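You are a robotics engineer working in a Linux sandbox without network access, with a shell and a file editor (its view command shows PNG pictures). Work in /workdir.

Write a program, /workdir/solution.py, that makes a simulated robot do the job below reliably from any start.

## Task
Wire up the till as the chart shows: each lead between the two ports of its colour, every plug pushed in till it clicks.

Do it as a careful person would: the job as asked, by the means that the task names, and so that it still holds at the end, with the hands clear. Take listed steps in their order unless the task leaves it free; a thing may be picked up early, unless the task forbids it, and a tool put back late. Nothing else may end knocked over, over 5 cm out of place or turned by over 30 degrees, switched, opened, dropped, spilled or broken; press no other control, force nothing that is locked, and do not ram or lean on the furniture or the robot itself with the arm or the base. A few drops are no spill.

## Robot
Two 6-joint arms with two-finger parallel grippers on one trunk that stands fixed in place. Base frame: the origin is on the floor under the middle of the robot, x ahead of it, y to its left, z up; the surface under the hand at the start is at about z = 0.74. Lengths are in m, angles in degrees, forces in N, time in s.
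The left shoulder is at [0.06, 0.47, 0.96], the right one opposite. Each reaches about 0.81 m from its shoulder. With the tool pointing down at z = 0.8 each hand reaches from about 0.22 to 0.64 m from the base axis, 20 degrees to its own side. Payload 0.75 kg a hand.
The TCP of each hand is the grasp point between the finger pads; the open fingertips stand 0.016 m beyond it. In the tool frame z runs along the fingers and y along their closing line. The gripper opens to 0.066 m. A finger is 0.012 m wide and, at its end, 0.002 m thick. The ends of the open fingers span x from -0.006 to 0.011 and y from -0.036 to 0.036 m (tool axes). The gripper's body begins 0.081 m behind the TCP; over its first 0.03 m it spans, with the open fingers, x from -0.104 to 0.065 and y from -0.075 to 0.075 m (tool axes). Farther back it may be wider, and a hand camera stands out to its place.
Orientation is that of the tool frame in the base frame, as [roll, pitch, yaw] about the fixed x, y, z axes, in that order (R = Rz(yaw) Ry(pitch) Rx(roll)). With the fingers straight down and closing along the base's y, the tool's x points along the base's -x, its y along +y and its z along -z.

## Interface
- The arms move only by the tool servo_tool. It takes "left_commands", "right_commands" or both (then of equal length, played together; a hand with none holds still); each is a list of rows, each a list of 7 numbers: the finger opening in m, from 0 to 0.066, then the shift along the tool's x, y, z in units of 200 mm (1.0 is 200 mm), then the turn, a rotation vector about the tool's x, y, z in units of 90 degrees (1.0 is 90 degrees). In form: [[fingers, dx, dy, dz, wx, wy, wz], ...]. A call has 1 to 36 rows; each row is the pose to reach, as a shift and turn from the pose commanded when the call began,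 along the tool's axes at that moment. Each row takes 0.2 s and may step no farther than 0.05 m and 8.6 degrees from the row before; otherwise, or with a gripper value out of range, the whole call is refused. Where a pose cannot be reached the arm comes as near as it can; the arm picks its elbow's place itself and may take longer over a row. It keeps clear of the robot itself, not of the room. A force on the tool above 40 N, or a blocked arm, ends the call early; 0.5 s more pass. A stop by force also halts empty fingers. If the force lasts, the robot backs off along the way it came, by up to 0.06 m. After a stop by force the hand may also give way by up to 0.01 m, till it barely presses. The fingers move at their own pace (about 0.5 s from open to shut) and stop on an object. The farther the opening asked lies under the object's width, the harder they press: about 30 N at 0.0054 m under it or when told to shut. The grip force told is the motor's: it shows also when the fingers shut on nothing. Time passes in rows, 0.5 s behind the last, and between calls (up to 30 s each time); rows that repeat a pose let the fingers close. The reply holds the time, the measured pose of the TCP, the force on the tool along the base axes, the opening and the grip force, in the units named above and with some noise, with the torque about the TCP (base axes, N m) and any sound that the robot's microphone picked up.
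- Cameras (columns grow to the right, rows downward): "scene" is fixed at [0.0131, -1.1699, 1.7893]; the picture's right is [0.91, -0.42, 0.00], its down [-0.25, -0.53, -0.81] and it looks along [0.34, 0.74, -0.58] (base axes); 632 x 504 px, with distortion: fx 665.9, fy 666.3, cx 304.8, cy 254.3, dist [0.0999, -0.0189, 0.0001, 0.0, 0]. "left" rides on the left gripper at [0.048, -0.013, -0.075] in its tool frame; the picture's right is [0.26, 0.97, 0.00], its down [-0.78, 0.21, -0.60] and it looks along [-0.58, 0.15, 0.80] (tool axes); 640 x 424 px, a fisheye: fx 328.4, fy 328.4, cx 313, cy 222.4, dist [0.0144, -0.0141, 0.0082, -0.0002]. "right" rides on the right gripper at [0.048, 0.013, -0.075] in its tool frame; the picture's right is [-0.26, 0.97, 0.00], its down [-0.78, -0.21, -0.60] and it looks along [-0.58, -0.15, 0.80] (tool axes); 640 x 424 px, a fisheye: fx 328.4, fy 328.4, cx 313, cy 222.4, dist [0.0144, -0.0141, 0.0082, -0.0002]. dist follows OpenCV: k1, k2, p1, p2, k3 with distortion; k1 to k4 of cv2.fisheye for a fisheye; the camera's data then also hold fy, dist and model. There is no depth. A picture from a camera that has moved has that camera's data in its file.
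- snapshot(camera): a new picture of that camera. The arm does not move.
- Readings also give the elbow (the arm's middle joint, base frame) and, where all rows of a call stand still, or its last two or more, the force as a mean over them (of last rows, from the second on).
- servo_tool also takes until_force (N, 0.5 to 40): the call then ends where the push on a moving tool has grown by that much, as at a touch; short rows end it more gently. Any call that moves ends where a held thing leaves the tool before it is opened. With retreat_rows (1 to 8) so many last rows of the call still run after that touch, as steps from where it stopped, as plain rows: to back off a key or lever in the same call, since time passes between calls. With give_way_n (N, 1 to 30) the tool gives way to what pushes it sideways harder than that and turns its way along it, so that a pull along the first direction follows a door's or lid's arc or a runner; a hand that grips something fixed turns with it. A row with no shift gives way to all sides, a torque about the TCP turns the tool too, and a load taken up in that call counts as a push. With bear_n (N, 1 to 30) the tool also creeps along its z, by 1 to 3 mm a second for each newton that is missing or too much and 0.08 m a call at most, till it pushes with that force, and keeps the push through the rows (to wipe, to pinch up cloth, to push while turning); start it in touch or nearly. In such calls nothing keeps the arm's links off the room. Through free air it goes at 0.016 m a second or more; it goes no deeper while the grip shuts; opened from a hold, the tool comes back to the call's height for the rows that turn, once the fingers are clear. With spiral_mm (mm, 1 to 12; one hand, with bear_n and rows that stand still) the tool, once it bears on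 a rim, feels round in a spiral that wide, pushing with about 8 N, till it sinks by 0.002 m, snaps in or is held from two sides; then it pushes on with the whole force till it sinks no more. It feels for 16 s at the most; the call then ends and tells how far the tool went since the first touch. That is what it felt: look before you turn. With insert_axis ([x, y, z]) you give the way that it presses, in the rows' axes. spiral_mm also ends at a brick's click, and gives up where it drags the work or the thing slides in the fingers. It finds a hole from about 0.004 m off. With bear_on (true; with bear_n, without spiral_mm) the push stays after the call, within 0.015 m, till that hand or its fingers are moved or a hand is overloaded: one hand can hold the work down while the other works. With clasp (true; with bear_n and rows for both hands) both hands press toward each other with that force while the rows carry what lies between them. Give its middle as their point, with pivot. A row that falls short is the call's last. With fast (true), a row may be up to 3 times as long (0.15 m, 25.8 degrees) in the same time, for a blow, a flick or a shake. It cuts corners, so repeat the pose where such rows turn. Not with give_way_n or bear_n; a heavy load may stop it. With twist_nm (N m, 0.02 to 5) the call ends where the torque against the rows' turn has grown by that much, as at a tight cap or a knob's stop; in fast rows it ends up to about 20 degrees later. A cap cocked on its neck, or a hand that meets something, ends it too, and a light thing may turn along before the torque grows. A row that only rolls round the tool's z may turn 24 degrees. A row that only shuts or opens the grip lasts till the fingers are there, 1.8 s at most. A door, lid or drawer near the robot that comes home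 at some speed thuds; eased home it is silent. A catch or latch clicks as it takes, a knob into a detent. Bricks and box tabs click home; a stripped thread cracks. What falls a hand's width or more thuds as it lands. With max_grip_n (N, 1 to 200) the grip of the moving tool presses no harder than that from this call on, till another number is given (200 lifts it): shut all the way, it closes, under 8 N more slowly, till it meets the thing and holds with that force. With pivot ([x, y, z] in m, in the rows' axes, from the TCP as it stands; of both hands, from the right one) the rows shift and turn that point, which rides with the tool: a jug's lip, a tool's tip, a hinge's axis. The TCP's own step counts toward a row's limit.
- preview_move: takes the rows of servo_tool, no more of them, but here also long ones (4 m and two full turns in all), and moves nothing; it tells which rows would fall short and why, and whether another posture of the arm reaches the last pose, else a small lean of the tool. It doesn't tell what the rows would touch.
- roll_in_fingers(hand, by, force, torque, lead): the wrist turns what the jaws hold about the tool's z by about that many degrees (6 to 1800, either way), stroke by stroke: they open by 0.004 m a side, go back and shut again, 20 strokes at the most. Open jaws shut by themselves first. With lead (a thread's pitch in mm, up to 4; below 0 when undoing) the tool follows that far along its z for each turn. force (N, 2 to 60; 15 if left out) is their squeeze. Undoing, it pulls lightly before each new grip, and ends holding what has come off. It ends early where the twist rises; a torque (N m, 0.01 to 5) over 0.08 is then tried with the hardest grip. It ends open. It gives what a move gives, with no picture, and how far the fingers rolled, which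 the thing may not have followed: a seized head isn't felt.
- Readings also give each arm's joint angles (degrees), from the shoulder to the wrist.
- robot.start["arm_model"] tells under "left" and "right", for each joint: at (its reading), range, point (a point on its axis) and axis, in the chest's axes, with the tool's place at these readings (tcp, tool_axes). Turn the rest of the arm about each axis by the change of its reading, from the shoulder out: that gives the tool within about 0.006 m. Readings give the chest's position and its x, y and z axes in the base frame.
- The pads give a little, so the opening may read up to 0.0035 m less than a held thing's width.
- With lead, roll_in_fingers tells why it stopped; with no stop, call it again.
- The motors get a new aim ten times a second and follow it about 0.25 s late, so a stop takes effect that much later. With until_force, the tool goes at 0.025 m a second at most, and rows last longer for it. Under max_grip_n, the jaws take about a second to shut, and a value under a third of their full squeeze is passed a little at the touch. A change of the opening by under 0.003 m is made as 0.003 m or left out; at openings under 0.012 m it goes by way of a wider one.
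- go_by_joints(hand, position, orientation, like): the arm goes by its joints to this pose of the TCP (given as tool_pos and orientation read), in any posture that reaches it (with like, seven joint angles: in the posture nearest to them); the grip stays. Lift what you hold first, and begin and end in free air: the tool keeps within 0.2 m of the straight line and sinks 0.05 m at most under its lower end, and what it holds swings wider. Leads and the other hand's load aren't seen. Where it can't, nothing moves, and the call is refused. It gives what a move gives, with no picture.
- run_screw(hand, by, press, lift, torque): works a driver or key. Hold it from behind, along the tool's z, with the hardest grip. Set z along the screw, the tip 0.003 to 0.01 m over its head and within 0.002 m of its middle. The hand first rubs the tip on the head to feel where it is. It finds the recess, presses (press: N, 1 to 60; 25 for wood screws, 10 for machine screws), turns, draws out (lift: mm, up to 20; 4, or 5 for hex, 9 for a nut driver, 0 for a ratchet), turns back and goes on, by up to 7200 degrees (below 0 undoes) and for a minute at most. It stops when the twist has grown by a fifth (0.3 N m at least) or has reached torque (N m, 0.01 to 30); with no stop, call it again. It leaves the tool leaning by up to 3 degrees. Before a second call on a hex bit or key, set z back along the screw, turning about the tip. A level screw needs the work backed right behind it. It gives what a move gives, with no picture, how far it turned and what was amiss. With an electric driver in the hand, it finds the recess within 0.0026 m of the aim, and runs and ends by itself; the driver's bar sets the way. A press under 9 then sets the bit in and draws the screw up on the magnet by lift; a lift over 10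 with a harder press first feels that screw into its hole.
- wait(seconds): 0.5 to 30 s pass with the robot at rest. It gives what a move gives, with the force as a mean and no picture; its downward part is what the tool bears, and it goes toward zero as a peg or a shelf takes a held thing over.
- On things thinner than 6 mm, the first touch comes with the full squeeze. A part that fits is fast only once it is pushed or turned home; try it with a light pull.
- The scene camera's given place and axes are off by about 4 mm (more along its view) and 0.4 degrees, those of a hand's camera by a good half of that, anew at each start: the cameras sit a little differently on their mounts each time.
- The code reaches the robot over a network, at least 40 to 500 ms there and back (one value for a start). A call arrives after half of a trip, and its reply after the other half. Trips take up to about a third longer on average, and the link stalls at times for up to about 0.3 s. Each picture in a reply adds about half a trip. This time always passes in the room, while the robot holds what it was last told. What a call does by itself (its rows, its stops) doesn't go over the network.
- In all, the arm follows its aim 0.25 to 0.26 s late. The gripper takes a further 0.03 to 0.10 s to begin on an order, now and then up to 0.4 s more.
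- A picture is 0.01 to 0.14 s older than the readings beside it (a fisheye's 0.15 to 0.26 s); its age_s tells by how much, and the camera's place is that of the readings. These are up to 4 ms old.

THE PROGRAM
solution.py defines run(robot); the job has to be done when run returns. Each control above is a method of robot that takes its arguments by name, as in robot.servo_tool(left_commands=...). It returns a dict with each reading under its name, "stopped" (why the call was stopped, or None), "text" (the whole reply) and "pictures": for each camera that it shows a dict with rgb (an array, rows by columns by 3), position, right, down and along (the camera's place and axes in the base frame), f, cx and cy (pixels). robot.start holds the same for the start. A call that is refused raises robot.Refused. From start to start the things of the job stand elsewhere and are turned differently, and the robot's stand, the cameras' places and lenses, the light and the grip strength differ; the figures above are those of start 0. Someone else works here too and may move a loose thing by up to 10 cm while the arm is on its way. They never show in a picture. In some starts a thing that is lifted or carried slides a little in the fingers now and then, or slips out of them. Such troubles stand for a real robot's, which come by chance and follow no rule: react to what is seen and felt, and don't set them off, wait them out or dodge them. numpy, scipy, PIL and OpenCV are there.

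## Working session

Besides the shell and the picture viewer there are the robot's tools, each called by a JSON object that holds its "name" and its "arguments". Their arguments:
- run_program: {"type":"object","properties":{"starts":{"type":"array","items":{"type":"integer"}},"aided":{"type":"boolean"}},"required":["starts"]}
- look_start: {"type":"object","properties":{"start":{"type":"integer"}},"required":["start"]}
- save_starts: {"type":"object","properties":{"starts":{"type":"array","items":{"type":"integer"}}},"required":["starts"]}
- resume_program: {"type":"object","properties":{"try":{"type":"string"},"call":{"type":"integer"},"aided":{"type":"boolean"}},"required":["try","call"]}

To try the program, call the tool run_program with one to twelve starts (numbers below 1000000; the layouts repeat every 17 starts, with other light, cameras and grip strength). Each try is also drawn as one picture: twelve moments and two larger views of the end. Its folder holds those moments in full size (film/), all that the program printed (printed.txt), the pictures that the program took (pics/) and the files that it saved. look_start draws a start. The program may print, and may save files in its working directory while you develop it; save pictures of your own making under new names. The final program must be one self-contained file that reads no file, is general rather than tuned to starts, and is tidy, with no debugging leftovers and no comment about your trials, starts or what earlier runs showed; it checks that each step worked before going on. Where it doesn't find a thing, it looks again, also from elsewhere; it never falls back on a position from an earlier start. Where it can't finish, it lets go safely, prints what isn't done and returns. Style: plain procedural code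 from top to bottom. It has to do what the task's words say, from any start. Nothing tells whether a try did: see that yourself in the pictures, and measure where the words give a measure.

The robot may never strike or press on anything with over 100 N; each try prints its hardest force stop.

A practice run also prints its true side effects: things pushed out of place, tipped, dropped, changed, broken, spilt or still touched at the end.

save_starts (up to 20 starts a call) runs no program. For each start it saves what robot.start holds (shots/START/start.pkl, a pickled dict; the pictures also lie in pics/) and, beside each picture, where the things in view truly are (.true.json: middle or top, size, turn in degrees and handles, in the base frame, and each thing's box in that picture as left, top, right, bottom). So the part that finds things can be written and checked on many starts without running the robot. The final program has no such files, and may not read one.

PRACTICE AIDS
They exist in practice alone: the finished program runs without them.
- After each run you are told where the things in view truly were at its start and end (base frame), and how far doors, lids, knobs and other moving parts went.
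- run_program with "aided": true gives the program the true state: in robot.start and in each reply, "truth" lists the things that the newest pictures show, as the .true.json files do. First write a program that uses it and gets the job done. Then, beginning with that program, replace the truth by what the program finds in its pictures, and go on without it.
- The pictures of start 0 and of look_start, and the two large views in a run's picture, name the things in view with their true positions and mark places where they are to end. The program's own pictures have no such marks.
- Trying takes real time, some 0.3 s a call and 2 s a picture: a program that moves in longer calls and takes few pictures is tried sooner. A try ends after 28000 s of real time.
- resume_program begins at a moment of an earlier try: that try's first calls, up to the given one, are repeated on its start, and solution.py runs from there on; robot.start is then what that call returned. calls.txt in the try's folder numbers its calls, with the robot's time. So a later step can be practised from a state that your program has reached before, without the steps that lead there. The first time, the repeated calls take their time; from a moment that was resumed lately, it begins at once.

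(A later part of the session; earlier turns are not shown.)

```bash
cd /workdir; cat src/d_world.py src/g_main.py
```

```text
# ---------------------------------------------------------------- what stands where

def port_pose(port):
    return FACES[port["device"]] @ frame((0, port["offset"], 0))


def note_port(port, pose):
    FACES[port["device"]] = frame(pose[:3, 3], rot_z(heading(pose))) @ frame((0, -port["offset"], 0))


def empty_ports(colour):
    return [port for port in PORTS if port["colour"] == colour and not port["wired"]]


def seated(port):
    """The pose of a plug that is home in this port."""
    return port_pose(port) @ frame((-BODY[port["colour"]][0], 0, 0))


def plug_box(colour, pose):
    length = BODY[colour][0] + (TIP[colour] + BOOT[0]) / 2
    return pose @ frame(((TIP[colour] - BOOT[0]) / 2, 0, 0)), (length, *BODY[colour][1:])


def device_boxes():
    return [(face @ frame(((front + back) / 2, 0, top - 0.2 - PORT_Z)), ((back - front) / 2, half, 0.2))
            for name, face in FACES.items() for front, back, half, top in DEVICES[name]["boxes"]]


def obstacles(loose=()):
    """The boxes to keep clear of: the deck, the devices, the plugs in them and these loose plugs."""
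    boxes = [(frame((DECK[0] - 0.5, 0, DECK[1] - 0.02)), (0.5, 1.0, 0.02))] + device_boxes()
    boxes += [plug_box(port["colour"], seated(port)) for port in PORTS if port["wired"]]
    return boxes + [plug_box(plug["colour"], plug["pose"]) for plug in loose]


def clearance(points, boxes):
    into = np.array([inverse(pose) for pose, _ in boxes])
    local = points @ into[:, :3, :3].transpose(0, 2, 1) + into[:, None, :3, 3]
    return box_distance(local, np.array([half for _, half in boxes])[:, None], 0).min()


def finger_points(opening, count=None):
    finger = FINGER[:count] + [0, opening / 2, 0]
    return np.vstack([finger, finger * [1, -1, 1]])


def hand_points(opening):
    return np.vstack([finger_points(opening), GRIPPER])


def other_hand(hand):
    return HANDS[1 - HANDS.index(hand)]


def arm_room(hand, points):
    """How far (m) these points stay off the other hand."""
    other = other_hand(hand)
    return cdist(points, apply(true_tool(other), hand_points(ARM[other]["width"]))).min() - 0.02


def hand_room(hand, pose, points, boxes):
    """How far (m) these points of the hand stay off the boxes. The robot keeps a distance from its deck, by its readings."""
    read = pose_for(hand, readings_for(hand, pose))
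    return min(clearance(apply(pose, points), boxes), clearance(apply(read, points), boxes[:1]) - 0.009)


def spare_cord(colour, pose):
    """How much farther (m) a plug at this pose may go from where its cord is held fast; below zero it draws the cord tight."""
    tethers = SNAGS[colour] + [(port_pose(port)[:3, 3], 0.33) for port in PORTS if port["colour"] == colour and port["wired"]]
    return min([1.0] + [free - np.linalg.norm(apply(pose, CORD_END) - spot) for spot, free in tethers])


def cords_at(points):
    cells = np.round((points[..., :2] - GRID[0, 0, :2]) / CELL).astype(int).clip(0, np.array(CORDS.shape) - 1)
    return CORDS[cells[..., 0], cells[..., 1]]


def on_open_table(view, plug):
    """False for what only seems to lie on the table: a spot inside a device, or one behind a plug that is home."""
    eye, place = view["camera"][:3, 3], plug["pose"][:3, 3]
    homes = [seated(port)[:3, 3] for port in PORTS if port["wired"] and port["colour"] == plug["colour"]]
    return (clearance(place[None], obstacles()[:1] + device_boxes()) > 0
            and all(np.linalg.norm(np.cross(home - eye, unit(place - eye))) > 0.012 for home in homes))


def is_gone(view, plug):
    """Whether a near view shows bare table where the plug was."""
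    shape = plug_look(view, plug["colour"], plug["pose"])[2]
    bare = view["wood"] & ~view["mask"][plug["colour"]]
    return gap(plug["pose"], view["camera"]) < 0.31 and shape.sum() > 50 and bare[shape].mean() > 0.8


def track_ports(view):
    """Moves a device whose empty port shows away from its place, and notes a port that has lost its plug."""
    for colour in COLOURS:
        for pose in find_ports(view, colour):
            port = min((port for port in PORTS if port["colour"] == colour), key=lambda port: gap(port_pose(port), pose))
            off, far = gap(port_pose(port), pose), gap(pose, view["camera"])
            if far < 0.3 and off < (0.025 if port["wired"] else 0.12):
                port["wired"] = False
                if off > 0.03 or port["lost"]:
                    note_port(port, pose)
                    port["lost"] = far > 0.26


def take_in(view):
    """Brings the devices, the loose plugs and the map of the cords up to date. Gives the plugs that the view shows."""
    track_ports(view)
    shown, bodies = [], np.zeros((len(COLOURS), *view["wood"].shape), bool)
    for colour, body in zip(COLOURS, bodies):
        seen = [plug for plug in find_plugs(view, colour) if on_open_table(view, plug)]
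        seen.sort(key=lambda plug: -plug["merit"])
        known = [plug for plug in LOOSE[colour] if not is_gone(view, plug)]
        LOOSE[colour] = []
        for plug in [plug for plug in seen if gap(plug["pose"], view["camera"]) < 0.31] + known + seen:
            apart = all(gap(plug["pose"], other["pose"]) > 0.013 for other in LOOSE[colour])
            if apart and len(LOOSE[colour]) < len(empty_ports(colour)):
                LOOSE[colour].append(plug)
                body |= ndimage.binary_dilation(plug_look(view, colour, plug["pose"])[2], iterations=4)
        shown += seen
    local = apply(inverse(view["camera"]), GRID)
    pixels, near = to_pixels(view["lens"], local), np.linalg.norm(local, axis=-1) < 0.31
    CORDS[near & (sample(view["wood"] | bodies.any(axis=0), pixels) > 0.5)] = 0
    for number, (colour, body) in enumerate(zip(COLOURS, bodies), 1):
        CORDS[near & (sample(view["mask"][colour] & ~body, pixels) > 0.5)] = number
    return shown


def place_devices(marks, views):
    """Sets each device's face from the ports among the landmarks that lie as on the chart. False if one cannot be placed."""
    spots = {}
    for colour in COLOURS:
        found = sorted((mark for mark in marks if mark["kind"] == ("port", colour)), key=lambda mark: -len(mark["sights"]))
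        found = [mark_place(mark) for mark in found]
        spots[colour] = found[:1] + [place for place in found if np.linalg.norm(place - found[0]) > 0.04][:1]
    for name in ("printer", "till"):
        offsets, fits = DEVICES[name]["ports"], []
        for left, right in itertools.combinations(offsets, 2):
            for a, b in itertools.product(spots[left], spots[right]):
                yaw = np.arctan2(b[0] - a[0], a[1] - b[1])
                if abs(np.linalg.norm(a - b) - offsets[left] + offsets[right]) < 0.008 and abs(yaw) < 0.6:
                    middle = (a + b - (offsets[left] + offsets[right]) * rot_z(yaw)[:, 1]) / 2
                    fits.append((offsets[left] - offsets[right], frame([*middle[:2], PORT_Z], rot_z(yaw))))
        if not fits:
            return False
        FACES[name] = max(fits, key=lambda f: f[0])[1]
    for name, colour, neighbour in (("cash drawer", "yellow", "printer"), ("scale", "green", "till")):
        taken = apply(FACES[neighbour], np.array([0, DEVICES[neighbour]["ports"][colour], 0]))
        spot = next((place for place in spots[colour] if np.linalg.norm(place - taken) > 0.04), None)
        if spot is None:
            return False
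        poses = [(gap(pose, view["camera"]), pose) for view in views for pose in find_ports(view, colour)
                 if np.linalg.norm(pose[:3, 3] - spot) < 0.03]
        yaw = np.average([heading(pose) for _, pose in poses], weights=[far ** -4 for far, _ in poses]) if poses else 0.0
        FACES[name] = frame([*spot[:2], PORT_Z], rot_z(yaw)) @ frame((0, -DEVICES[name]["ports"][colour], 0))
    return True


def find_snags(views):
    """Notes where the loop of a cord runs in under a device, as it may be caught there."""
    for (name, face), colour in itertools.product(FACES.items(), COLOURS):
        half = DEVICES[name]["boxes"][0][2]
        foot = apply(face, np.array([(x, y, TABLE_Z + 0.002 - PORT_Z) for x in (-0.004, -0.007) for y in np.arange(-half, half, 0.002)]))
        hits = np.zeros(len(foot), int)
        for view in views:
            local = apply(inverse(view["camera"]), foot)
            hits += (sample(view["mask"][colour], to_pixels(view["lens"], local)) > 0.5) & (np.linalg.norm(local, axis=1) < 0.5)
        if hits.sum() > 5 and LOOSE[colour]:
            spot = foot[hits > 0].mean(axis=0)
            free = min(np.linalg.norm(apply(plug["pose"], CORD_END) - spot) for plug in LOOSE[colour])
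            SNAGS[colour] = [max(SNAGS[colour] + [(spot, free)], key=lambda snag: snag[1])]


# ---------------------------------------------------------------- routes

def post(hand, x, y, z, yaw, tilt):
    """A pose given for the left hand in metres and degrees, mirrored for the right one."""
    return frame((x, y * SIDE[hand], z), tool_turn(yaw * SIDE[hand] * RAD, tilt * RAD))


def route_margin(hand, path):
    """How far (m) the gripper stays off things along these readings."""
    points, boxes = hand_points(max(ARM[hand]["opening"], ARM[hand]["width"])), obstacles()
    points = np.vstack([points, PAD + [[-0.028, 0, 0.012], [0.025, 0, 0]]]) if ARM[hand]["opening"] == 0 else points
    poses = [true_tool(hand, q) for q in path]
    return min(min(hand_room(hand, pose, points, boxes), arm_room(hand, apply(pose, points)),
                   apply(pose, points)[:, 2].min() - TABLE_Z - 0.02) for pose in poses)


def route_strain(hand, path):
    load = ARM[hand]["load"]
    return max(0, *(-spare_cord(load["colour"], true_tool(hand, q) @ load["pose"]) for q in path)) if load else 0.0


def travel(robot, hand, goal):
    """Goes through free air by the lowest route that keeps clear of things and does not draw a held lead tight."""
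    first, last = ARM[hand]["joints"], readings_for(hand, goal)
    enough = min(0.025, route_margin(hand, [first, last])) - 0.003
    allowed = route_strain(hand, [first, last]) + 0.005
    routes = []
    for turns, (inward, up) in itertools.product(([first, last], [(first + last) / 2]), DETOURS):
        vias = [true_tool(hand, q) for q in turns if up]
        vias = [shifted(via, (inward * (0.31 - via[0, 3]), 0, np.clip(0.82 + up - via[2, 3], 0, up))) for via in vias]
        stops = [first] + [readings_for(hand, via) for via in vias] + [last]
        path = [q for a, b in zip(stops, stops[1:]) for q in swing(a, b)]
        margin, cramp = route_margin(hand, path), max(0, *(-3 - joint_room(q) for q in stops[1:]))
        routes.append((max(0, enough - margin) + 0.3 * max(0, route_strain(hand, path) - allowed) + 0.002 * cramp, margin, path))
        if routes[-1][0] == 0:
            break
    routes = [route for route in routes if route[1] >= min(0, enough)]
    if not routes:
        raise RuntimeError(f"the {hand} arm has no free route")
    follow(robot, hand, min(routes, key=lambda route: route[0])[2])


def draw_back(robot, hand, distance):
    """Lifts the hand along its fingers, or as near to that as the joints and the things around allow."""
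    here, points, boxes, ways = true_tool(hand), hand_points(ARM[hand]["width"]), obstacles(), []
    for ahead, share in itertools.product((0, 0.4, -0.4), (1, 0.7, 0.35, 0)):
        goal = shifted(backed(here, share * distance), (ahead * distance, 0, (1 - share) * distance))
        room = min(hand_room(hand, pose, points, boxes) for pose in between(here, goal, 0.015, 1))
        ways.append((min(room, 0.002) + 0.002 * min(joint_room(readings_for(hand, goal)) + 2, 0), goal))
    go_straight(robot, hand, max(ways, key=lambda way: way[0])[1])


def take_turn(robot, hand):
    """Parks the other arm, so that this one has the table to itself."""
    other = other_hand(hand)
    parked = post(other, 0.28, 0.46, 1.0, 0, 0)
    if gap(true_tool(other), parked) > 0.05:
        travel(robot, other, parked)


# ---------------------------------------------------------------- the job

def urgency(plug):
    """A plug that lies close to a device or to the deck is best taken before other leads get in the way."""
    place = plug["pose"][:3, 3]
    return np.clip(150 * (0.09 - clearance(place[None], device_boxes())), 0, 6) + np.clip(300 * (DECK[0] + 0.076 - place[0]), 0, 14)


def next_plug(robot, rounds):
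    """The plug to take next, and the grip for it: easy ones first, and a lead that is begun before the others."""
    open_colours = [colour for colour in COLOURS if empty_ports(colour)]
    ranks = {colour: 2.5 * len(empty_ports(colour)) + 0.5 * ORDER.index(colour) + 2 * max(0, rounds[colour] - 4)
             for colour in open_colours}
    first = min(ranks, key=ranks.get)
    if not LOOSE[first]:
        rounds[first] += 1
        search(robot, first)
    plugs = [plug for colour in open_colours for plug in LOOSE[colour] if sum(gap(plug["pose"], pose) < 0.02 for pose, _ in MISSES) < 4]
    choices = [(ranks[plug["colour"]] + grip["cost"] - urgency(plug), plug, grip) for plug in plugs
               for grip in [choose_grip(plug)] if grip and grip["cost"] < 9 + rounds[plug["colour"]]]
    if not LOOSE[first] or not choices:
        rounds[first] += 1
        fetch(robot, first)
        raise RuntimeError(f"the {first} lead had to be moved first")
    return min(choices, key=lambda choice: choice[0])[1:]


def empty_hands(robot):
    """After a mishap: a plug that is still held is laid down, and both hands come up clear of things."""
    for hand, arm in ARM.items():
        if arm["load"] and arm["width"] < CORD_WIDTHS[0]:
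            arm["load"] = None
        if true_tool(hand)[2, 3] < 0.8:
            ease_off(robot, hand)
            if not arm["load"] and arm["opening"] == 0:
                set_fingers(robot, hand, arm["width"] + 0.012)
            if arm["load"]:
                go_straight(robot, hand, shifted(true_tool(hand), -0.03 * (true_tool(hand) @ arm["load"]["pose"])[:3, 0]))
            draw_back(robot, hand, 0.045)
        if arm["load"]:
            lay_down(robot, hand)
        arm["opening"] = max(arm["opening"], 0.03)


def wire_up(robot):
    rounds = dict.fromkeys(COLOURS, 0)
    for _ in range(40):
        try:
            empty_hands(robot)
            if all(port["wired"] for port in PORTS):
                inspect(robot)
            if all(port["wired"] for port in PORTS) or any(port["tries"] > 10 for port in PORTS):
                return
            for port in PORTS:
                if port["lost"]:
                    find_again(robot, port)
            plug, grip = next_plug(robot, rounds)
            rounds[plug["colour"]] += 1
            deliver(robot, pick(robot, plug, grip))
        except (RuntimeError, robot.Refused) as trouble:
            print(f"Trying again: {trouble}.")


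def job(robot):
    for hand in HANDS:
        set_up_arm(robot.start, hand)
    try:
        survey(robot)
        wire_up(robot)
    except (RuntimeError, robot.Refused) as trouble:
        print(f"Giving up: {trouble}.")
    try:
        empty_hands(robot)
        for hand in HANDS:
            take_turn(robot, hand)
    except (RuntimeError, robot.Refused) as trouble:
        print(f"The hands could not be cleared: {trouble}.")
    for port in PORTS:
        if not port["wired"]:
            print(f"Not done: the {port['colour']} port of the {port['device']} has no plug.")
```

```bash
cd /workdir; cat src/e_plan.py
```

```text
# ---------------------------------------------------------------- choosing grips and places

def tool_at_port(port, held, depth, off=(0.0, 0.0)):
    """The tool's pose with the held plug's tip this deep in the port; below zero it is before the face."""
    colour = port["colour"]
    return port_pose(port) @ frame((depth - BODY[colour][0] - TIP[colour], *off)) @ inverse(held)


def port_room(hand, port, held):
    """The joints' room in degrees while the held plug goes into the port; below zero it cannot be done."""
    home = tool_at_port(port, held, TIP[port["colour"]])
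    if clearance(apply(home, hand_points(0.03)), obstacles()) < 0.003:
        return -1.0
    before, inside, beyond = (joint_room(readings_for(hand, tool_at_port(port, held, depth))) for depth in (-0.05, 0.015, 0.025))
    return min(before, inside, max(beyond, 0.1))


def held_as_planned(tilt, along=-0.004):
    """A plug's pose in the tool's frame, when the fingers have it at this tilt and this spot."""
    return inverse(frame([along, 0, 0] - tool_turn(0, tilt * RAD) @ PAD, tool_turn(0, tilt * RAD)))


def grip_opening(plug, grip):
    width = 2 * BOOT[1] if grip["along"] <= BY_BOOT else 2 * BODY[plug["colour"]][2 if plug["on_side"] else 1]
    return width + grip["spare"]


def grasp_pose(plug, grip):
    """The tool's pose with the fingers on either side of the plug and their tips at the table."""
    yaw = heading(plug["pose"]) + np.pi * grip["reverse"]
    turn = tool_turn(yaw, grip["tilt"] * RAD, grip["lean"] * RAD)
    pose = frame(apply(plug["pose"], np.array([grip["along"], 0, 0])) - turn @ PAD, turn)
    under = plug["pose"][2, 3] - BODY[plug["colour"]][1 if plug["on_side"] else 2]
    floor = np.clip(under, TABLE_Z - 0.003, TABLE_Z + 0.001)
    up = rot_z(yaw) @ rot_x(grip["lean"] * RAD)[:, 2]
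    return shifted(pose, up / up[2] * (floor - apply(pose, finger_points(grip_opening(plug, grip), 4))[:, 2].min()))


def grip_trouble(plug, grip):
    """What speaks against a grip where the plug lies: little room for the joints, or things under the fingers."""
    pose, opening = grasp_pose(plug, grip), grip_opening(plug, grip)
    room = min(joint_room(readings_for(grip["hand"], backed(pose, back))) for back in (0, 0.07))
    if room < 0:
        return np.inf
    points = np.vstack([hand_points(opening) - [0, 0, back] for back in (0, 0.015, 0.035, 0.07)])
    fixed = hand_room(grip["hand"], pose, points, obstacles())
    if fixed < 0.003 or apply(pose, GRIPPER)[:, 2].min() < TABLE_Z + 0.008:
        return np.inf
    others = [plug_box(p["colour"], p["pose"]) for plugs in LOOSE.values() for p in plugs if gap(p["pose"], plug["pose"]) > 0.008]
    others += [(seated(port) @ frame((-0.04, 0, -0.003)), (0.015, 0.004, 0.005)) for port in PORTS if port["wired"]]
    loose = clearance(apply(pose, points), others) if others else 1.0
    across = np.linspace((opening - grip["spare"]) / 2 + 0.001, opening / 2 + 0.003, 5)
    swept = np.array([(x, side * y, 0.014) for x in np.linspace(-0.006, 0.012, 8) for y in across for side in (-1, 1)])
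    cords = cords_at(apply(pose, swept))
    own = cords == COLOURS.index(plug["colour"]) + 1
    return (0.12 * max(0, 8 - room) + 150 * max(0, 0.01 - fixed) + 1200 * max(0, 0.003 - loose) + min(5, 40 * own.mean())
            + min(9, 70 * np.mean((cords > 0) & ~own)) + sum(2.5 * likeness(plug, grip, *miss) for miss in MISSES))


def likeness(plug, grip, missed_pose, missed_grip):
    """How much a grip resembles one that has failed."""
    if gap(plug["pose"], missed_pose) > 0.02:
        return 0.0
    return np.mean([grip[key] == missed_grip[key] for key in ("hand", "tilt", "lean", "reverse", "along")]) ** 3


def port_cost(plug, port):
    """A lead stays uncrossed if its left plug goes to its left port."""
    ports = empty_ports(plug["colour"])
    others = [p for p in LOOSE[plug["colour"]] if gap(p["pose"], plug["pose"]) > 0.008]
    if len(ports) < 2 or not others:
        return 0.0
    is_left = rot_z(heading(plug["pose"]))[:, 1] @ (plug["pose"] - others[0]["pose"])[:3, 3] > 0
    return 0.0 if is_left == (port is ports[0]) else 1.0


def tilts_to_take(hand, colour):
    """The tilts at which this hand can take a plug from the other one and on to a port."""
    return [tilt for tilt in (15, 20, 25, 30) if any(port_room(hand, port, held_as_planned(tilt)) > 3 for port in empty_ports(colour))]


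def choose_grip(plug, hands=HANDS):
    """The best grip for a plug: one that takes it to a port, best without a regrip, or to the other hand if it is on edge,
    or else one to lay it somewhere better."""
    leans, alongs, grips = (0, 10, -10, 20, -20, 30, -30), (-0.004, -0.009, 0.003, 0.009, BY_BOOT), []
    if "only cord" in plug:
        leans, alongs = leans[:3], alongs[-1:]
    for hand in hands:
        passes = plug["on_side"] and tilts_to_take(other_hand(hand), plug["colour"])
        for tilt, lean, spare in itertools.product((35, 30, 25, 20) if passes else (), (0, -10, 10, -20 * SIDE[hand]), (0.014, 0.008)):
            grips.append({"hand": hand, "tilt": tilt, "lean": lean, "reverse": False, "along": BY_CORD, "spare": spare,
                          "port": None, "cost": 0.05 * (35 - tilt) + 0.07 * abs(lean) + 0.5 * (spare < 0.01)})
        ways = [(port_cost(plug, port) + 0.12 * max(0, 8 - room) + 0.02 * abs(tilt - 25), tilt, port)
                for tilt, port in itertools.product(range(15, 46, 5), empty_ports(plug["colour"]))
                for room in [port_room(hand, port, held_as_planned(tilt))] if room > 0 and not plug["on_side"]]
        for tilt in (25, 20, 30, 15, 35, 10, 40, 45, 0, -10, -20):
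            way_cost, port = min(((cost + (other != tilt) * (1.5 + 0.02 * abs(tilt - other)), port) for cost, other, port in ways),
                                 key=lambda way: way[0], default=(0, None))
            for lean, reverse, along, spare in itertools.product(leans, (False, True), alongs, (0.014, 0.008)):
                direct = port is not None and abs(lean) <= 20 and not reverse and abs(along + 0.003) < 0.007
                cost = way_cost if direct else 4 + 0.02 * abs(tilt - (0 if plug["on_side"] else 15))
                cost += 0.07 * abs(lean) + 0.5 * reverse + 70 * abs(along + 0.004) + 0.5 * ((spare < 0.01) != (abs(lean) > 15))
                grips.append({"hand": hand, "tilt": tilt, "lean": lean, "reverse": reverse, "along": along, "spare": spare,
                              "port": port if direct else None, "cost": cost})
    best = None
    for grip in sorted(grips, key=lambda grip: grip["cost"]):
        if best and grip["cost"] >= best["cost"]:
            break
        grip["cost"] += grip_trouble(plug, grip)
        if grip["cost"] < (best["cost"] if best else np.inf):
            best = grip
    return best


def cord_cells(colour):
    """The cells of the table before the devices on which this colour lies."""
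    return (CORDS == COLOURS.index(colour) + 1) & (GRID[..., 0] < min(face[0, 3] for face in FACES.values()) - 0.04)


def cord_stretches(colour, end):
    """Straight stretches of a colour's cord, each as the plug whose boot it might be, pointing toward the lead's end."""
    cells, stretches = GRID[cord_cells(colour)], []
    for cell in cells[::4]:
        around = cells[np.linalg.norm(cells - cell, axis=1) < 0.015, :2]
        spreads, axes = np.linalg.eigh(np.cov(around.T, bias=True))
        way = axes[:, 1] * np.sign(axes[:, 1] @ (end - cell)[:2])
        pose = lying_plug(colour, *around.mean(axis=0), np.arctan2(way[1], way[0]), False) @ frame((-BY_BOOT, 0, -0.001))
        if spreads[0] < 0.0025 ** 2 and spreads[1] > 0.006 ** 2 and all(gap(pose, other["pose"]) > 0.01 for other in stretches):
            stretches.append({"colour": colour, "on_side": False, "pose": pose, "only cord": True})
    return stretches


def cord_end(colour):
    """Where a cord meets its loose plug. A hidden plug is taken to be where much of its colour shows, or by the deck."""
    if LOOSE[colour]:
        return apply(LOOSE[colour][0]["pose"], np.array([-BODY[colour][0] - BOOT[0], 0, 0]))
    cells = cord_cells(colour)
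    likely = cells * (ndimage.uniform_filter(np.float32(cells), 9) + 6 * np.clip(DECK[0] + 0.05 - GRID[..., 0], 0, 0.06))
    return GRID.reshape(-1, 3)[likely.argmax()]


def along_cord(colour, end, stretches):
    """How far these stretches lie from the end of a lead, along its cord; a gap in the cord counts for more than its length."""
    spots = [apply(stretch["pose"], np.array([BY_BOOT, 0, 0])) for stretch in stretches]
    points = np.vstack([end, *spots, GRID[cord_cells(colour)]])[:, :2]
    steps = cdist(points, points)
    return dijkstra(steps * (1 + (steps / 0.02) ** 2), indices=0)[1:1 + len(spots)]


def choose_stretch(colour, hands):
    """A stretch of cord as near as may be to the loose end of a lead, the grip for it, and how far it lies from that end."""
    end = cord_end(colour)
    stretches, best = cord_stretches(colour, end), (np.inf,)
    for along, stretch in sorted(zip(along_cord(colour, end, stretches), stretches), key=lambda pair: pair[0]):
        cost = 9 * np.tanh(abs(along - 0.04) / 0.25)
        grip = choose_grip(stretch, hands) if cost + 5 < best[0] else None
        if grip and cost + grip["cost"] < best[0]:
            best = (cost + grip["cost"], stretch, grip, along)
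    if best[0] == np.inf:
        LOOSE[colour].clear()
        raise RuntimeError(f"the {colour} lead cannot be taken")
    return best[1:]


def has_room(hand, pose, points, boxes):
    return joint_room(readings_for(hand, pose)) > 2 and hand_room(hand, pose, points, boxes) > 0.008


def choose_pull(hand, stretch, pose, along):
    """The shift that takes a stretch of cord, gripped at this pose and so far along from the lead's end,
    to where its plug trails into the open."""
    colour, end, held = stretch["colour"], cord_end(stretch["colour"]), apply(pose, PAD)
    boxes, points, best = obstacles(), hand_points(0.02), (np.inf, np.zeros(3))
    trail, slack = min(along, np.linalg.norm(held - end) + 0.03), min(along - 0.12, spare_cord(colour, stretch["pose"]))
    for shift in np.array([*itertools.product(np.arange(-0.16, 0.17, 0.02), np.arange(-0.16, 0.17, 0.02), [0])]):
        drawn = max(0, np.linalg.norm(held + shift - end) - trail)
        plug = end + drawn * unit(held + shift - end)
        cost = max(0, 0.08 - drawn) + max(0, 0.29 - plug[0]) + max(0, 0.09 - clearance(plug[None], device_boxes()))
        cost += 0.05 * np.linalg.norm(shift) + 3 * max(0, slack - spare_cord(colour, shifted(stretch["pose"], shift)))
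        visits = [shifted(pose, shift), shifted(pose, shift + [0, 0, 0.055]), shifted(pose, shift / 2 + [0, 0, 0.055])]
        if cost < best[0] and all(has_room(hand, visit, points, boxes) for visit in visits):
            best = (cost, shift)
    return best[1]


def tool_at_rest(colour, held, spot, roll):
    """The tool's pose with the held plug at a spot (x, y, heading), rolled, and it or the gripper just on the table."""
    pose = frame([spot[0], spot[1], TABLE_Z], rot_z(spot[2]) @ rot_x(roll)) @ inverse(held)
    lowest = min(apply(pose, finger_points(0.02))[:, 2].min(), apply(pose, GRIPPER)[:, 2].min() - 0.008,
                 apply(pose @ held, plug_points(colour)[0])[:, 2].min())
    return shifted(pose, (0, 0, TABLE_Z + 0.0005 - lowest))


def choose_rest(hand):
    """Where to lay the held plug so that a hand can take it on toward a port: the tool's pose there.
    A plug on edge is tipped over, by turns to one side and to the other. A lead that is loose at both ends
    is moved little, as it could slide off the table."""
    load = ARM[hand]["load"]
    colour, on_side, held = load["colour"], load["on_side"], load["pose"]
    adrift, earlier = len(empty_ports(colour)) == 2, [rest for laid, rest in RESTS if laid == colour]
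    ports = [load["port"]] if load["port"] else empty_ports(colour)
    takers = [(h, grip) for p in ports for h in HANDS for grip in map(held_as_planned, (15, 25, 35)) if port_room(h, p, grip) > 3]
    if on_side and (not adrift or len(earlier) > 3):
        takers = [(h, held_as_planned(25, BY_CORD)) for h in HANDS if tilts_to_take(other_hand(h), colour)] or takers
    others = [p for plugs in LOOSE.values() for p in plugs]
    boxes, points, here = obstacles(others), hand_points(0.035), true_tool(hand) @ held
    own = (CORDS == COLOURS.index(colour) + 1) & (not adrift)
    space = ndimage.distance_transform_edt((CORDS == 0) | own) * CELL
    yaws, spots = np.r_[-135, -90, -60:61:20, 90, 135, 180] * RAD, []
    for x, y, yaw in itertools.product(np.arange(0.27, 0.48, 0.02), np.arange(-0.4, 0.36, 0.02), yaws):
        plug = lying_plug(colour, x, y, yaw, False)
        axis = apply(plug, np.array([[a, 0, 0] for a in (-0.04, -0.02, 0, 0.02)]))
        cells = np.round((axis[:, :2] - GRID[0, 0, :2]) / CELL).astype(int)
        cost = 100 * max(0, 0.035 - space[cells[:, 0], cells[:, 1]].min()) + 4 * gap(plug, here) + 15 * max(0, 0.32 - x)
        cost += 0.5 * np.arccos(np.clip(plug[:3, 0] @ here[:3, 0], -1, 1)) + 80 * max(0, 0.04 - spare_cord(colour, plug))
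        cost += 4 * (abs(yaw) > 65 * RAD) + 1.5 * sum(gap(plug, rest) < 0.035 for rest in earlier)
        cost += adrift * (8 * gap(plug, here) + 30 * max(0, DECK[0] + 0.025 - x + LOOP * np.cos(yaw)))
        spots.append((cost, (x, y, yaw), plug, axis))
    over = 48 * RAD * (-1) ** len(earlier)
    rolls, best = [(over, 0), (-over, 1), (0, 3)] if on_side else [(0, 0)], (np.inf, None)
    for cost, spot, plug, axis in sorted(spots, key=lambda s: s[0]):
        if cost >= best[0]:
            break
        cost += 80 * max(0, 0.045 - clearance(axis, boxes)) + 60 * max(0, 0.07 - clearance(axis, device_boxes()))
        if cost >= best[0]:
            continue
        rooms = [min(min(joint_room(readings_for(h, pose)), 700 * clearance(apply(pose, GRIPPER), boxes))
                     for swerve in (-0.6, 0.6) for pose in [plug @ frame(turn=rot_z(swerve)) @ inverse(grip)]) for h, grip in takers]
        cost += 0.3 * np.clip(12 - max(rooms, default=0), 0, 20)
        for roll, more in rolls:
            pose = tool_at_rest(colour, held, spot, roll + on_side * np.sign(here[2, 1]) * np.pi / 2)
            visits = [pose, backed(pose, 0.03), backed(pose, 0.07), shifted(pose, (0, 0, 0.025)), shifted(pose, (0, 0, 0.05))]
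            if cost + more < best[0] and all(has_room(hand, visit, points, boxes) for visit in visits):
                best = (cost + more, pose)
    if best[1] is None:
        raise RuntimeError(f"there is no place to lay the {colour} plug")
    RESTS.append((colour, best[1] @ held))
    return best[1]


def choose_regrip(hand):
    """The tool's pose to set the held plug down near by, and a grip on it there that takes it to a port. None if there is none."""
    load = ARM[hand]["load"]
    colour, here = load["colour"], true_tool(hand) @ load["pose"]
    if load["tangled"] or load["pose"][0, 0] > -0.5:
        return None
    ports = [port for port in empty_ports(colour) if port is load["port"] or spare_cord(colour, seated(port)) > 0]
    ways = [(0.04 * abs(tilt - 25) + 0.12 * max(0, 8 - room) + (port is not load["port"]), tilt, port)
            for tilt, port in itertools.product(range(15, 46, 5), ports)
            for room in [port_room(hand, port, held_as_planned(tilt))] if room > 0]
    steps, choices = np.arange(-0.09, 0.091, 0.015), []
    for x, y, swerve in itertools.product(steps, steps, (0, -0.35, 0.35, -0.8, 0.8)):
        pose = lying_plug(colour, *here[:2, 3] + [x, y], heading(here) + swerve, False)
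        under = cords_at(apply(pose, np.array([*itertools.product(np.linspace(-0.016, 0.026, 8), (-0.007, 0, 0.007), [0])])))
        cost = 15 * np.hypot(x, y) + abs(swerve) + min(4, 20 * np.mean(under > 0)) + 80 * max(0, -spare_cord(colour, pose))
        choices += [(cost + way[0], pose, *way[1:]) for way in sorted(ways, key=lambda way: way[0])[:3]]
    boxes, points, best = obstacles([p for plugs in LOOSE.values() for p in plugs]), hand_points(0.024), (8.0, None)
    for cost, pose, tilt, port in sorted(choices, key=lambda choice: choice[0]):
        if cost >= best[0]:
            break
        grip = {"hand": hand, "tilt": tilt, "lean": 0, "reverse": False, "along": -0.004, "spare": 0.004, "port": port}
        cost += grip_trouble({"colour": colour, "on_side": False, "pose": pose}, grip)
        rest = tool_at_rest(colour, load["pose"], (*pose[:2, 3], heading(pose)), 0)
        if cost < best[0] and all(has_room(hand, shifted(rest, (0, 0, up)), points, boxes) for up in (0, 0.025, 0.05)):
            best = (cost, (rest, grip))
    return best[1]


def choose_meeting(giver):
    """Where the hands meet, each leaning out to its own side, to pass on a plug that is held on edge:
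    the plug's pose there, in the giver's tool frame, and in the taker's."""
    load, taker = ARM[giver]["load"], other_hand(giver)
    given = load["pose"] @ frame(turn=rot_x(np.pi * (load["pose"][1, 2] * SIDE[giver] > 0)))
    taken = shifted(held_as_planned(min(tilts_to_take(taker, load["colour"])), -0.002), (0, 0, -0.003))
    boxes, points, here, best = obstacles(), hand_points(0.03), true_tool(giver) @ given, (np.inf, None)
    for x, y, z, yaw, pitch, roll in itertools.product((0.29, 0.33, 0.37), (-0.14, -0.07, 0, 0.07, 0.14), (0.83, 0.87),
                                                       (-30, 0, 30), (20, 40), (30, 45, 60)):
        plug = frame((x, y, z), rot_z(yaw * RAD) @ rot_y(pitch * RAD) @ rot_x(SIDE[giver] * roll * RAD))
        visits = [(hand, backed(plug @ inverse(held), back)) for hand, held in ((giver, given), (taker, taken)) for back in (0, 0.07)]
        room = min(joint_room(readings_for(hand, pose)) for hand, pose in visits)
        cost = 0.2 * max(0, 15 - room) + 4 * gap(plug, here) + 80 * max(0, 0.03 - spare_cord(load["colour"], plug))
        if room > 2 and cost < best[0] and all(hand_room(hand, pose, points, boxes) > 0.015 for hand, pose in visits):
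            best = (cost, plug)
    if best[1] is None:
        raise RuntimeError(f"the hands have no room to pass on the {load['colour']} plug")
    return best[1], given, taken


def choose_hold(hand):
    """The tool's pose with its fingertips on the printer's lid, clear of the other hand. None if there is no room."""
    boxes, points, side, best = obstacles(), hand_points(0.004), SIDE[hand], (0.015, None)
    for spot, yaw, tilt, roll in itertools.product(((0.1, 0.02), (0.075, 0.03), (0.06, 0.042)), range(0, 91, 10),
                                                   (10, 25, 40, 50, 60), range(-90, 91, 30)):
        place = apply(FACES["printer"], np.array([spot[0], spot[1] * side, DEVICES["printer"]["boxes"][1][3] - PORT_Z]))
        pose = backed(frame(place, tool_turn(-side * yaw * RAD, tilt * RAD) @ rot_z(roll * RAD)), 0.016)
        room = 0.01 + 0.003 * min(joint_room(readings_for(hand, shifted(pose, (0, 0, up)))) for up in (0.04, -0.03))
        if room > best[0]:
            room = min(room, clearance(apply(pose, GRIPPER), boxes), arm_room(hand, apply(pose, points)), 0.05)
            best = max(best, (room, pose), key=lambda hold: hold[0])
    return best[1]
```

```bash
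cd /workdir; sed -n 1,260p src/f_act.py
```

```text
# ---------------------------------------------------------------- looking for things

def view_from(robot, hand, place):
    take_turn(robot, hand)
    travel(robot, hand, post(hand, *place))
    return look(robot, hand)


def survey(robot):
    """Looks over the table with both hands' cameras, learns the arms' errors and finds the devices and the plugs."""
    views = []
    for places in (POSTS[:6], POSTS[6:]):
        views += [view_from(robot, hand, place) for hand in HANDS[::-1] for place in places]
        marks = calibrate(views)
        if place_devices(marks, views):
            for view in views:
                take_in(view)
            find_snags(views)
            return
    raise RuntimeError("the eight ports were not all found")


def search(robot, colour):
    """Looks from one post after another, near the colour's cord first, till one of its loose plugs shows."""
    cord = GRID[CORDS == COLOURS.index(colour) + 1]
    middle = np.median(cord, axis=0) if len(cord) else np.zeros(3)
    for hand, place in sorted(itertools.product(HANDS, POSTS), key=lambda p: gap(post(p[0], *p[1]), frame(middle))):
        take_in(view_from(robot, hand, place))
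        if LOOSE[colour]:
            return


def forget(plug):
    LOOSE[plug["colour"]] = [p for p in LOOSE[plug["colour"]] if gap(p["pose"], plug["pose"]) > 0.013]


def posts_before(pose):
    """The nearer hand, and the posts from which it can look at this spot on a device's face."""
    hand = min(HANDS, key=lambda hand: gap(pose, frame(ARM[hand]["shoulder"])))
    x, y = pose[:2, 3] * [1, SIDE[hand]]
    near = [(max(x - back, 0.3), y + aside, 0.88, 0, 35) for back in (0.12, 0.17) for aside in (0, 0.06, -0.06)]
    return hand, [place for place in near if joint_room(readings_for(hand, post(hand, *place))) > 0] + POSTS


def find_again(robot, port):
    """Looks at a device from before it, and then from the posts, till its port shows."""
    hand, places = posts_before(port_pose(port))
    for place in places:
        take_in(view_from(robot, hand, place))
        if not port["lost"]:
            return
    port["lost"] = False
    raise RuntimeError(f"the {port['colour']} port of the {port['device']} was not found again")


def inspect(robot):
    """Looks at every port with the fingers wide open, so that a plug that has come out again is noticed."""
    for port in PORTS:
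        hand, places = posts_before(port_pose(port))
        ARM[hand]["opening"] = 0.066
        take_in(view_from(robot, hand, places[0]))


def sight(robot, hand, plug, swerve):
    """The plug as a new picture shows it, if it has not moved far or turned by more than so many degrees."""
    view, colour = look(robot, hand), plug["colour"]
    near = [p for p in take_in(view) if p["colour"] == colour and gap(p["pose"], plug["pose"]) < 0.02]
    seen = [p for p in near if p["pose"][:3, 0] @ plug["pose"][:3, 0] >= np.cos(swerve * RAD)]
    if seen:
        return min(seen, key=lambda p: gap(p["pose"], plug["pose"]))
    pose, rim = fit(view, colour, plug_rim, plug["pose"], (0.003, 0.003, 0.003, 3, 3, 3), (10, 7, 4, 3, 2, 1.5))
    filled = plug_look(view, colour, pose)[0]
    if filled > 0.55 and rim + 0.04 * filled > 0.067:
        return dict(plug, pose=pose)
    if not near:
        forget(plug)
    raise RuntimeError(f"the {colour} plug is not where it was")


def sight_in_air(view, colour, guess):
    """The pose of a plug that is held by its cord near this pose."""
    fits = []
    for turn in itertools.product((0, -25, 25), (0, -15, 15, -30, 30), (0, -15, 15, -30, 30)):
        swung = guess @ twist_frame(np.r_[CORD_END, np.array(turn) * RAD]) @ frame(-CORD_END)
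        pose, rim = fit(view, colour, plug_rim, swung, (0.003, 0.004, 0.004, 8, 8, 8), (12, 8, 5, 3, 2, 1.5))
        fits.append((rim + 0.03 * plug_look(view, colour, pose)[0] - 0.4 * gap(pose, guess), pose))
    merit, pose = max(fits, key=lambda f: f[0])
    if merit < 0.065:
        raise RuntimeError(f"the {colour} plug does not show in the air")
    return pose


def squared(held, on_side):
    """A plug's pose in the tool's frame as shut fingers leave it: in the middle, with its sides along the pads."""
    pitch = np.arctan2(held[2, 0], -held[0, 0])
    return frame(held[:3, 3] * [1, 0, 1], tool_turn(0, pitch).T @ rot_x(on_side * np.pi / 2 + (held[0, 0] > 0) * np.pi))


def without(view, colour, doubtful):
    """The view less these points of a colour's outline."""
    return dict(view, edges={colour: [part[~doubtful] for part in view["edges"][colour]]})


def off_finger(view, colour, side):
    """How many pixels each point of a colour's outline lies off that finger's edge, toward the other finger."""
    hand = view["hand"]
    ends = apply(inverse(view["camera"]) @ true_tool(hand, view["joints"]), (FINGER_EDGE + [0, ARM[hand]["width"] / 2, 0]) * [1, side, 1])
    return view["edges"][colour][0] @ unit(np.cross(*ends)) * -side * view["lens"]["f"]


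def check_load(view):
    """Measures how the held plug sits in the fingers. False if the picture does not show that clearly."""
    arm = ARM[view["hand"]]
    load, tool, fits = arm["load"], true_tool(view["hand"], view["joints"]), []
    colour, near = load["colour"], np.sign(arm["mount"][1, 3])
    if arm["width"] < 0.014:
        view = without(view, colour, off_finger(view, colour, near) < MARGIN)
    spread = np.array([0.003, 0.002, 0.003, 0.5, 5, 0.5])[[0, 2, 1, 3, 5, 4] if load["on_side"] else range(6)]
    for pitch, x, z in itertools.product((0, -12, 12, -25, 25, -40, 40), (0, -0.004, 0.004), (0, 0.004, -0.004)):
        slid = frame(PAD + [x, 0, z], rot_y(pitch * RAD)) @ frame(-PAD) @ squared(load["pose"], load["on_side"])
        pose, rim = fit(view, colour, plug_rim, tool @ slid, spread)
        body, boot, _ = plug_look(view, colour, pose)
        fits.append((rim + 0.03 * body + 0.02 * boot, pose))
        if fits[0][0] > 0.095:
            break
    merit, pose = max(fits, key=lambda f: f[0])
    held = inverse(tool) @ pose
    clear = merit > np.interp(held[2, 0], (0.45, 0.65), (0.075, 0.062))  # a steep grip shows the plug from behind, with less rim
    if clear:
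        load["pose"] = held
    return clear


def check_port(view, port):
    """Measures where the port is, by the part of its rim that neither the fingers nor the held plug cut off.
    False if the picture does not show it near its place."""
    colour, fits = port["colour"], []
    camera = inverse(true_tool(view["hand"], view["joints"]) @ ARM[view["hand"]]["load"]["pose"]) @ view["camera"]
    hidden = plug_rim(colour, camera[:3, 3], view["edges"][colour][0] @ camera[:3, :3].T)[0] < 0.0012
    view = without(view, colour, hidden | (np.minimum(off_finger(view, colour, 1), off_finger(view, colour, -1)) < MARGIN))
    for x, y in itertools.product((0, 0.006, -0.006), (0, 0.004, -0.004, 0.008, -0.008)):
        guess = port_pose(port) @ frame((x, y, 0))
        fits.append(fit(view, colour, plate_rim, guess, (0.005, 0.005, 0.001, 0.3, 0.3, 1)))
        if fits[0][1] > 0.06:
            break
    pose, rim = max(fits, key=lambda f: f[1])
    if rim > 0.035:
        sight_line = (pose - view["camera"])[:3, 3]
        note_port(port, shifted(pose, 0.5 * sight_line * (PORT_Z - pose[2, 3]) / min(sight_line[2], -0.04)))
    return rim > 0.035


def near_cords(mask):
    """The middle lines of what is as thick in a picture as a cord at the fingertips."""
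    thick = ndimage.distance_transform_edt(mask)
    return (thick > 5.5) & (thick > ndimage.maximum_filter(thick, 3) - 0.6) & (ndimage.maximum_filter(thick, 25) < 11)


def caught_cord(low, high):
    """Whether another lead's cord has come up with the fingers: it shows beside them before and after lifting, as thick as ever."""
    hand = high["hand"]
    tips = to_pixels(high["lens"], apply(inverse(high["camera"]) @ true_tool(hand, high["joints"]), PAD))
    near = cv2.circle(np.zeros(high["wood"].shape, np.uint8), np.int32(tips).tolist(), 75, 1, -1) > 0
    return any(np.sum(near & near_cords(mask) & ndimage.binary_dilation(near_cords(low["mask"][colour]), iterations=12)) > 3
               for colour, mask in high["mask"].items() if colour != ARM[hand]["load"]["colour"])


def by_body(hand):
    """Whether the fingers' opening fits the held plug's body lying flat, and whether it fits it on edge."""
    arm = ARM[hand]
    return [abs(arm["width"] + 0.001 - 2 * half) < 0.0018 for half in BODY[arm["load"]["colour"]][1:]]


# ---------------------------------------------------------------- handling a plug

def judge_load(view):
    """Notes how the plug sits in the fingers, and whether they hold it firmly and alone."""
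    load = ARM[view["hand"]]["load"]
    flat, edgewise = by_body(view["hand"])
    if flat or edgewise:
        load["on_side"], load["pose"] = not flat, squared(load["pose"], not flat)
    load["firm"] = check_load(view) and (flat or edgewise) and not load["tangled"]


def lift(robot, plug, grip, widths, run_in=0.012):
    """Shuts the fingers on a plug or a cord and lifts it. Gives the picture from up there.
    What is not within these widths, or may have another lead pinched in with it, is left on the table."""
    hand, pose = grip["hand"], grasp_pose(plug, grip)
    arm = ARM[hand]
    go_straight(robot, hand, backed(pose, run_in), backed(pose, 0.004), step=0.006)
    set_down(robot, hand, pose)
    set_fingers(robot, hand, 0.0)
    if widths[0] < arm["width"] < widths[1]:
        pose, low = true_tool(hand), look(robot, hand)
        held = inverse(pose) @ plug["pose"]
        arm["load"] = {"colour": plug["colour"], "on_side": plug["on_side"], "port": grip["port"], "firm": False,
                       "pose": shifted(held, (0, -held[1, 3], 0)) if grip["along"] == BY_CORD else squared(held, plug["on_side"])}
        points, boxes = hand_points(arm["width"]), obstacles()
        rises = [shifted(backed(pose, back), (0, 0, 0.055 + back * pose[2, 2])) for back in (0, 0.03, 0.06)]
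        go_straight(robot, hand, max(rises, key=lambda rise: min(0.005, *(hand_room(hand, stop, points, boxes)
                                                                           for stop in between(pose, rise, 0.015, 1)))))
        high = look(robot, hand)
        if arm["width"] < widths[0]:
            arm["load"] = None
            raise RuntimeError(f"the {plug['colour']} lead slipped out of the fingers")
        arm["load"]["tangled"] = caught_cord(low, high)
        if not arm["load"]["tangled"] or grip["along"] > BY_BOOT and any(by_body(hand)):
            return high
        go_straight(robot, hand, shifted(pose, (0, 0, 0.004)), step=0.012)
    let_go(robot, hand, max(arm["width"] + 0.008, grip_opening(plug, grip)))
    raise RuntimeError(f"the fingers did not shut on the {plug['colour']} lead alone")


def hand_over(robot, giver):
    """Passes a plug that is on edge, and held by its cord, to the other hand, which takes it by its wide sides. Gives that hand."""
    taker, load = other_hand(giver), ARM[giver]["load"]
    colour, (plug, given, taken) = load["colour"], choose_meeting(giver)
    ARM[taker]["opening"], opening = PEEK, 2 * BODY[colour][1] + 0.014
    travel(robot, giver, plug @ inverse(given))
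    plug = true_tool(giver) @ given
    travel(robot, taker, backed(plug @ inverse(taken), 0.07))
    try:
        for back in (0.025, 0.003):
            plug = sight_in_air(look(robot, taker), colour, plug)
            ARM[taker]["opening"] = opening
            go_straight(robot, taker, backed(plug @ inverse(taken), back), step=0.008)
        nudge(robot, taker, plug @ inverse(taken))
        set_fingers(robot, taker, 0.0)
        ARM[taker]["load"] = dict(load, on_side=False, pose=squared(inverse(true_tool(taker)) @ plug, False))
        if not by_body(taker)[0]:
            raise RuntimeError(f"the {taker} fingers did not shut on the {colour} plug's wide sides")
    except RuntimeError:
        let_go(robot, taker, opening)
        raise
    let_go(robot, giver, 0.016)
    take_turn(robot, taker)
    return taker


def pick(robot, plug, grip):
    """Takes the plug off the table. Gives the hand that then has it; that arm's load tells how it is held."""
    hand, colour = grip["hand"], plug["colour"]
    arm = ARM[hand]
    MISSES.append((plug["pose"], grip))
    take_turn(robot, hand)
    arm["opening"] = PEEK
    travel(robot, hand, backed(grasp_pose(plug, grip), 0.07))
    plug = sight(robot, hand, plug, 180)
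    planned = MISSES.pop()[1]
    grip = choose_grip(plug, [hand])
    MISSES.append((plug["pose"], grip or planned))
    if grip is None or grip["cost"] > planned["cost"] + 5:
        raise RuntimeError(f"the {hand} hand cannot take the {colour} plug well")
    arm["opening"] = grip_opening(plug, grip)
    if abs(frame_twist(inverse(true_tool(hand)) @ backed(grasp_pose(plug, grip), 0.07)) / np.repeat([0.015, 0.2], 3)).max() > 1:
        travel(robot, hand, backed(grasp_pose(plug, grip), 0.07))
    go_straight(robot, hand, backed(grasp_pose(plug, grip), 0.022))
    if grip["along"] == BY_CORD:
        lift(robot, plug, grip, CORD_WIDTHS)
        forget(plug)
```

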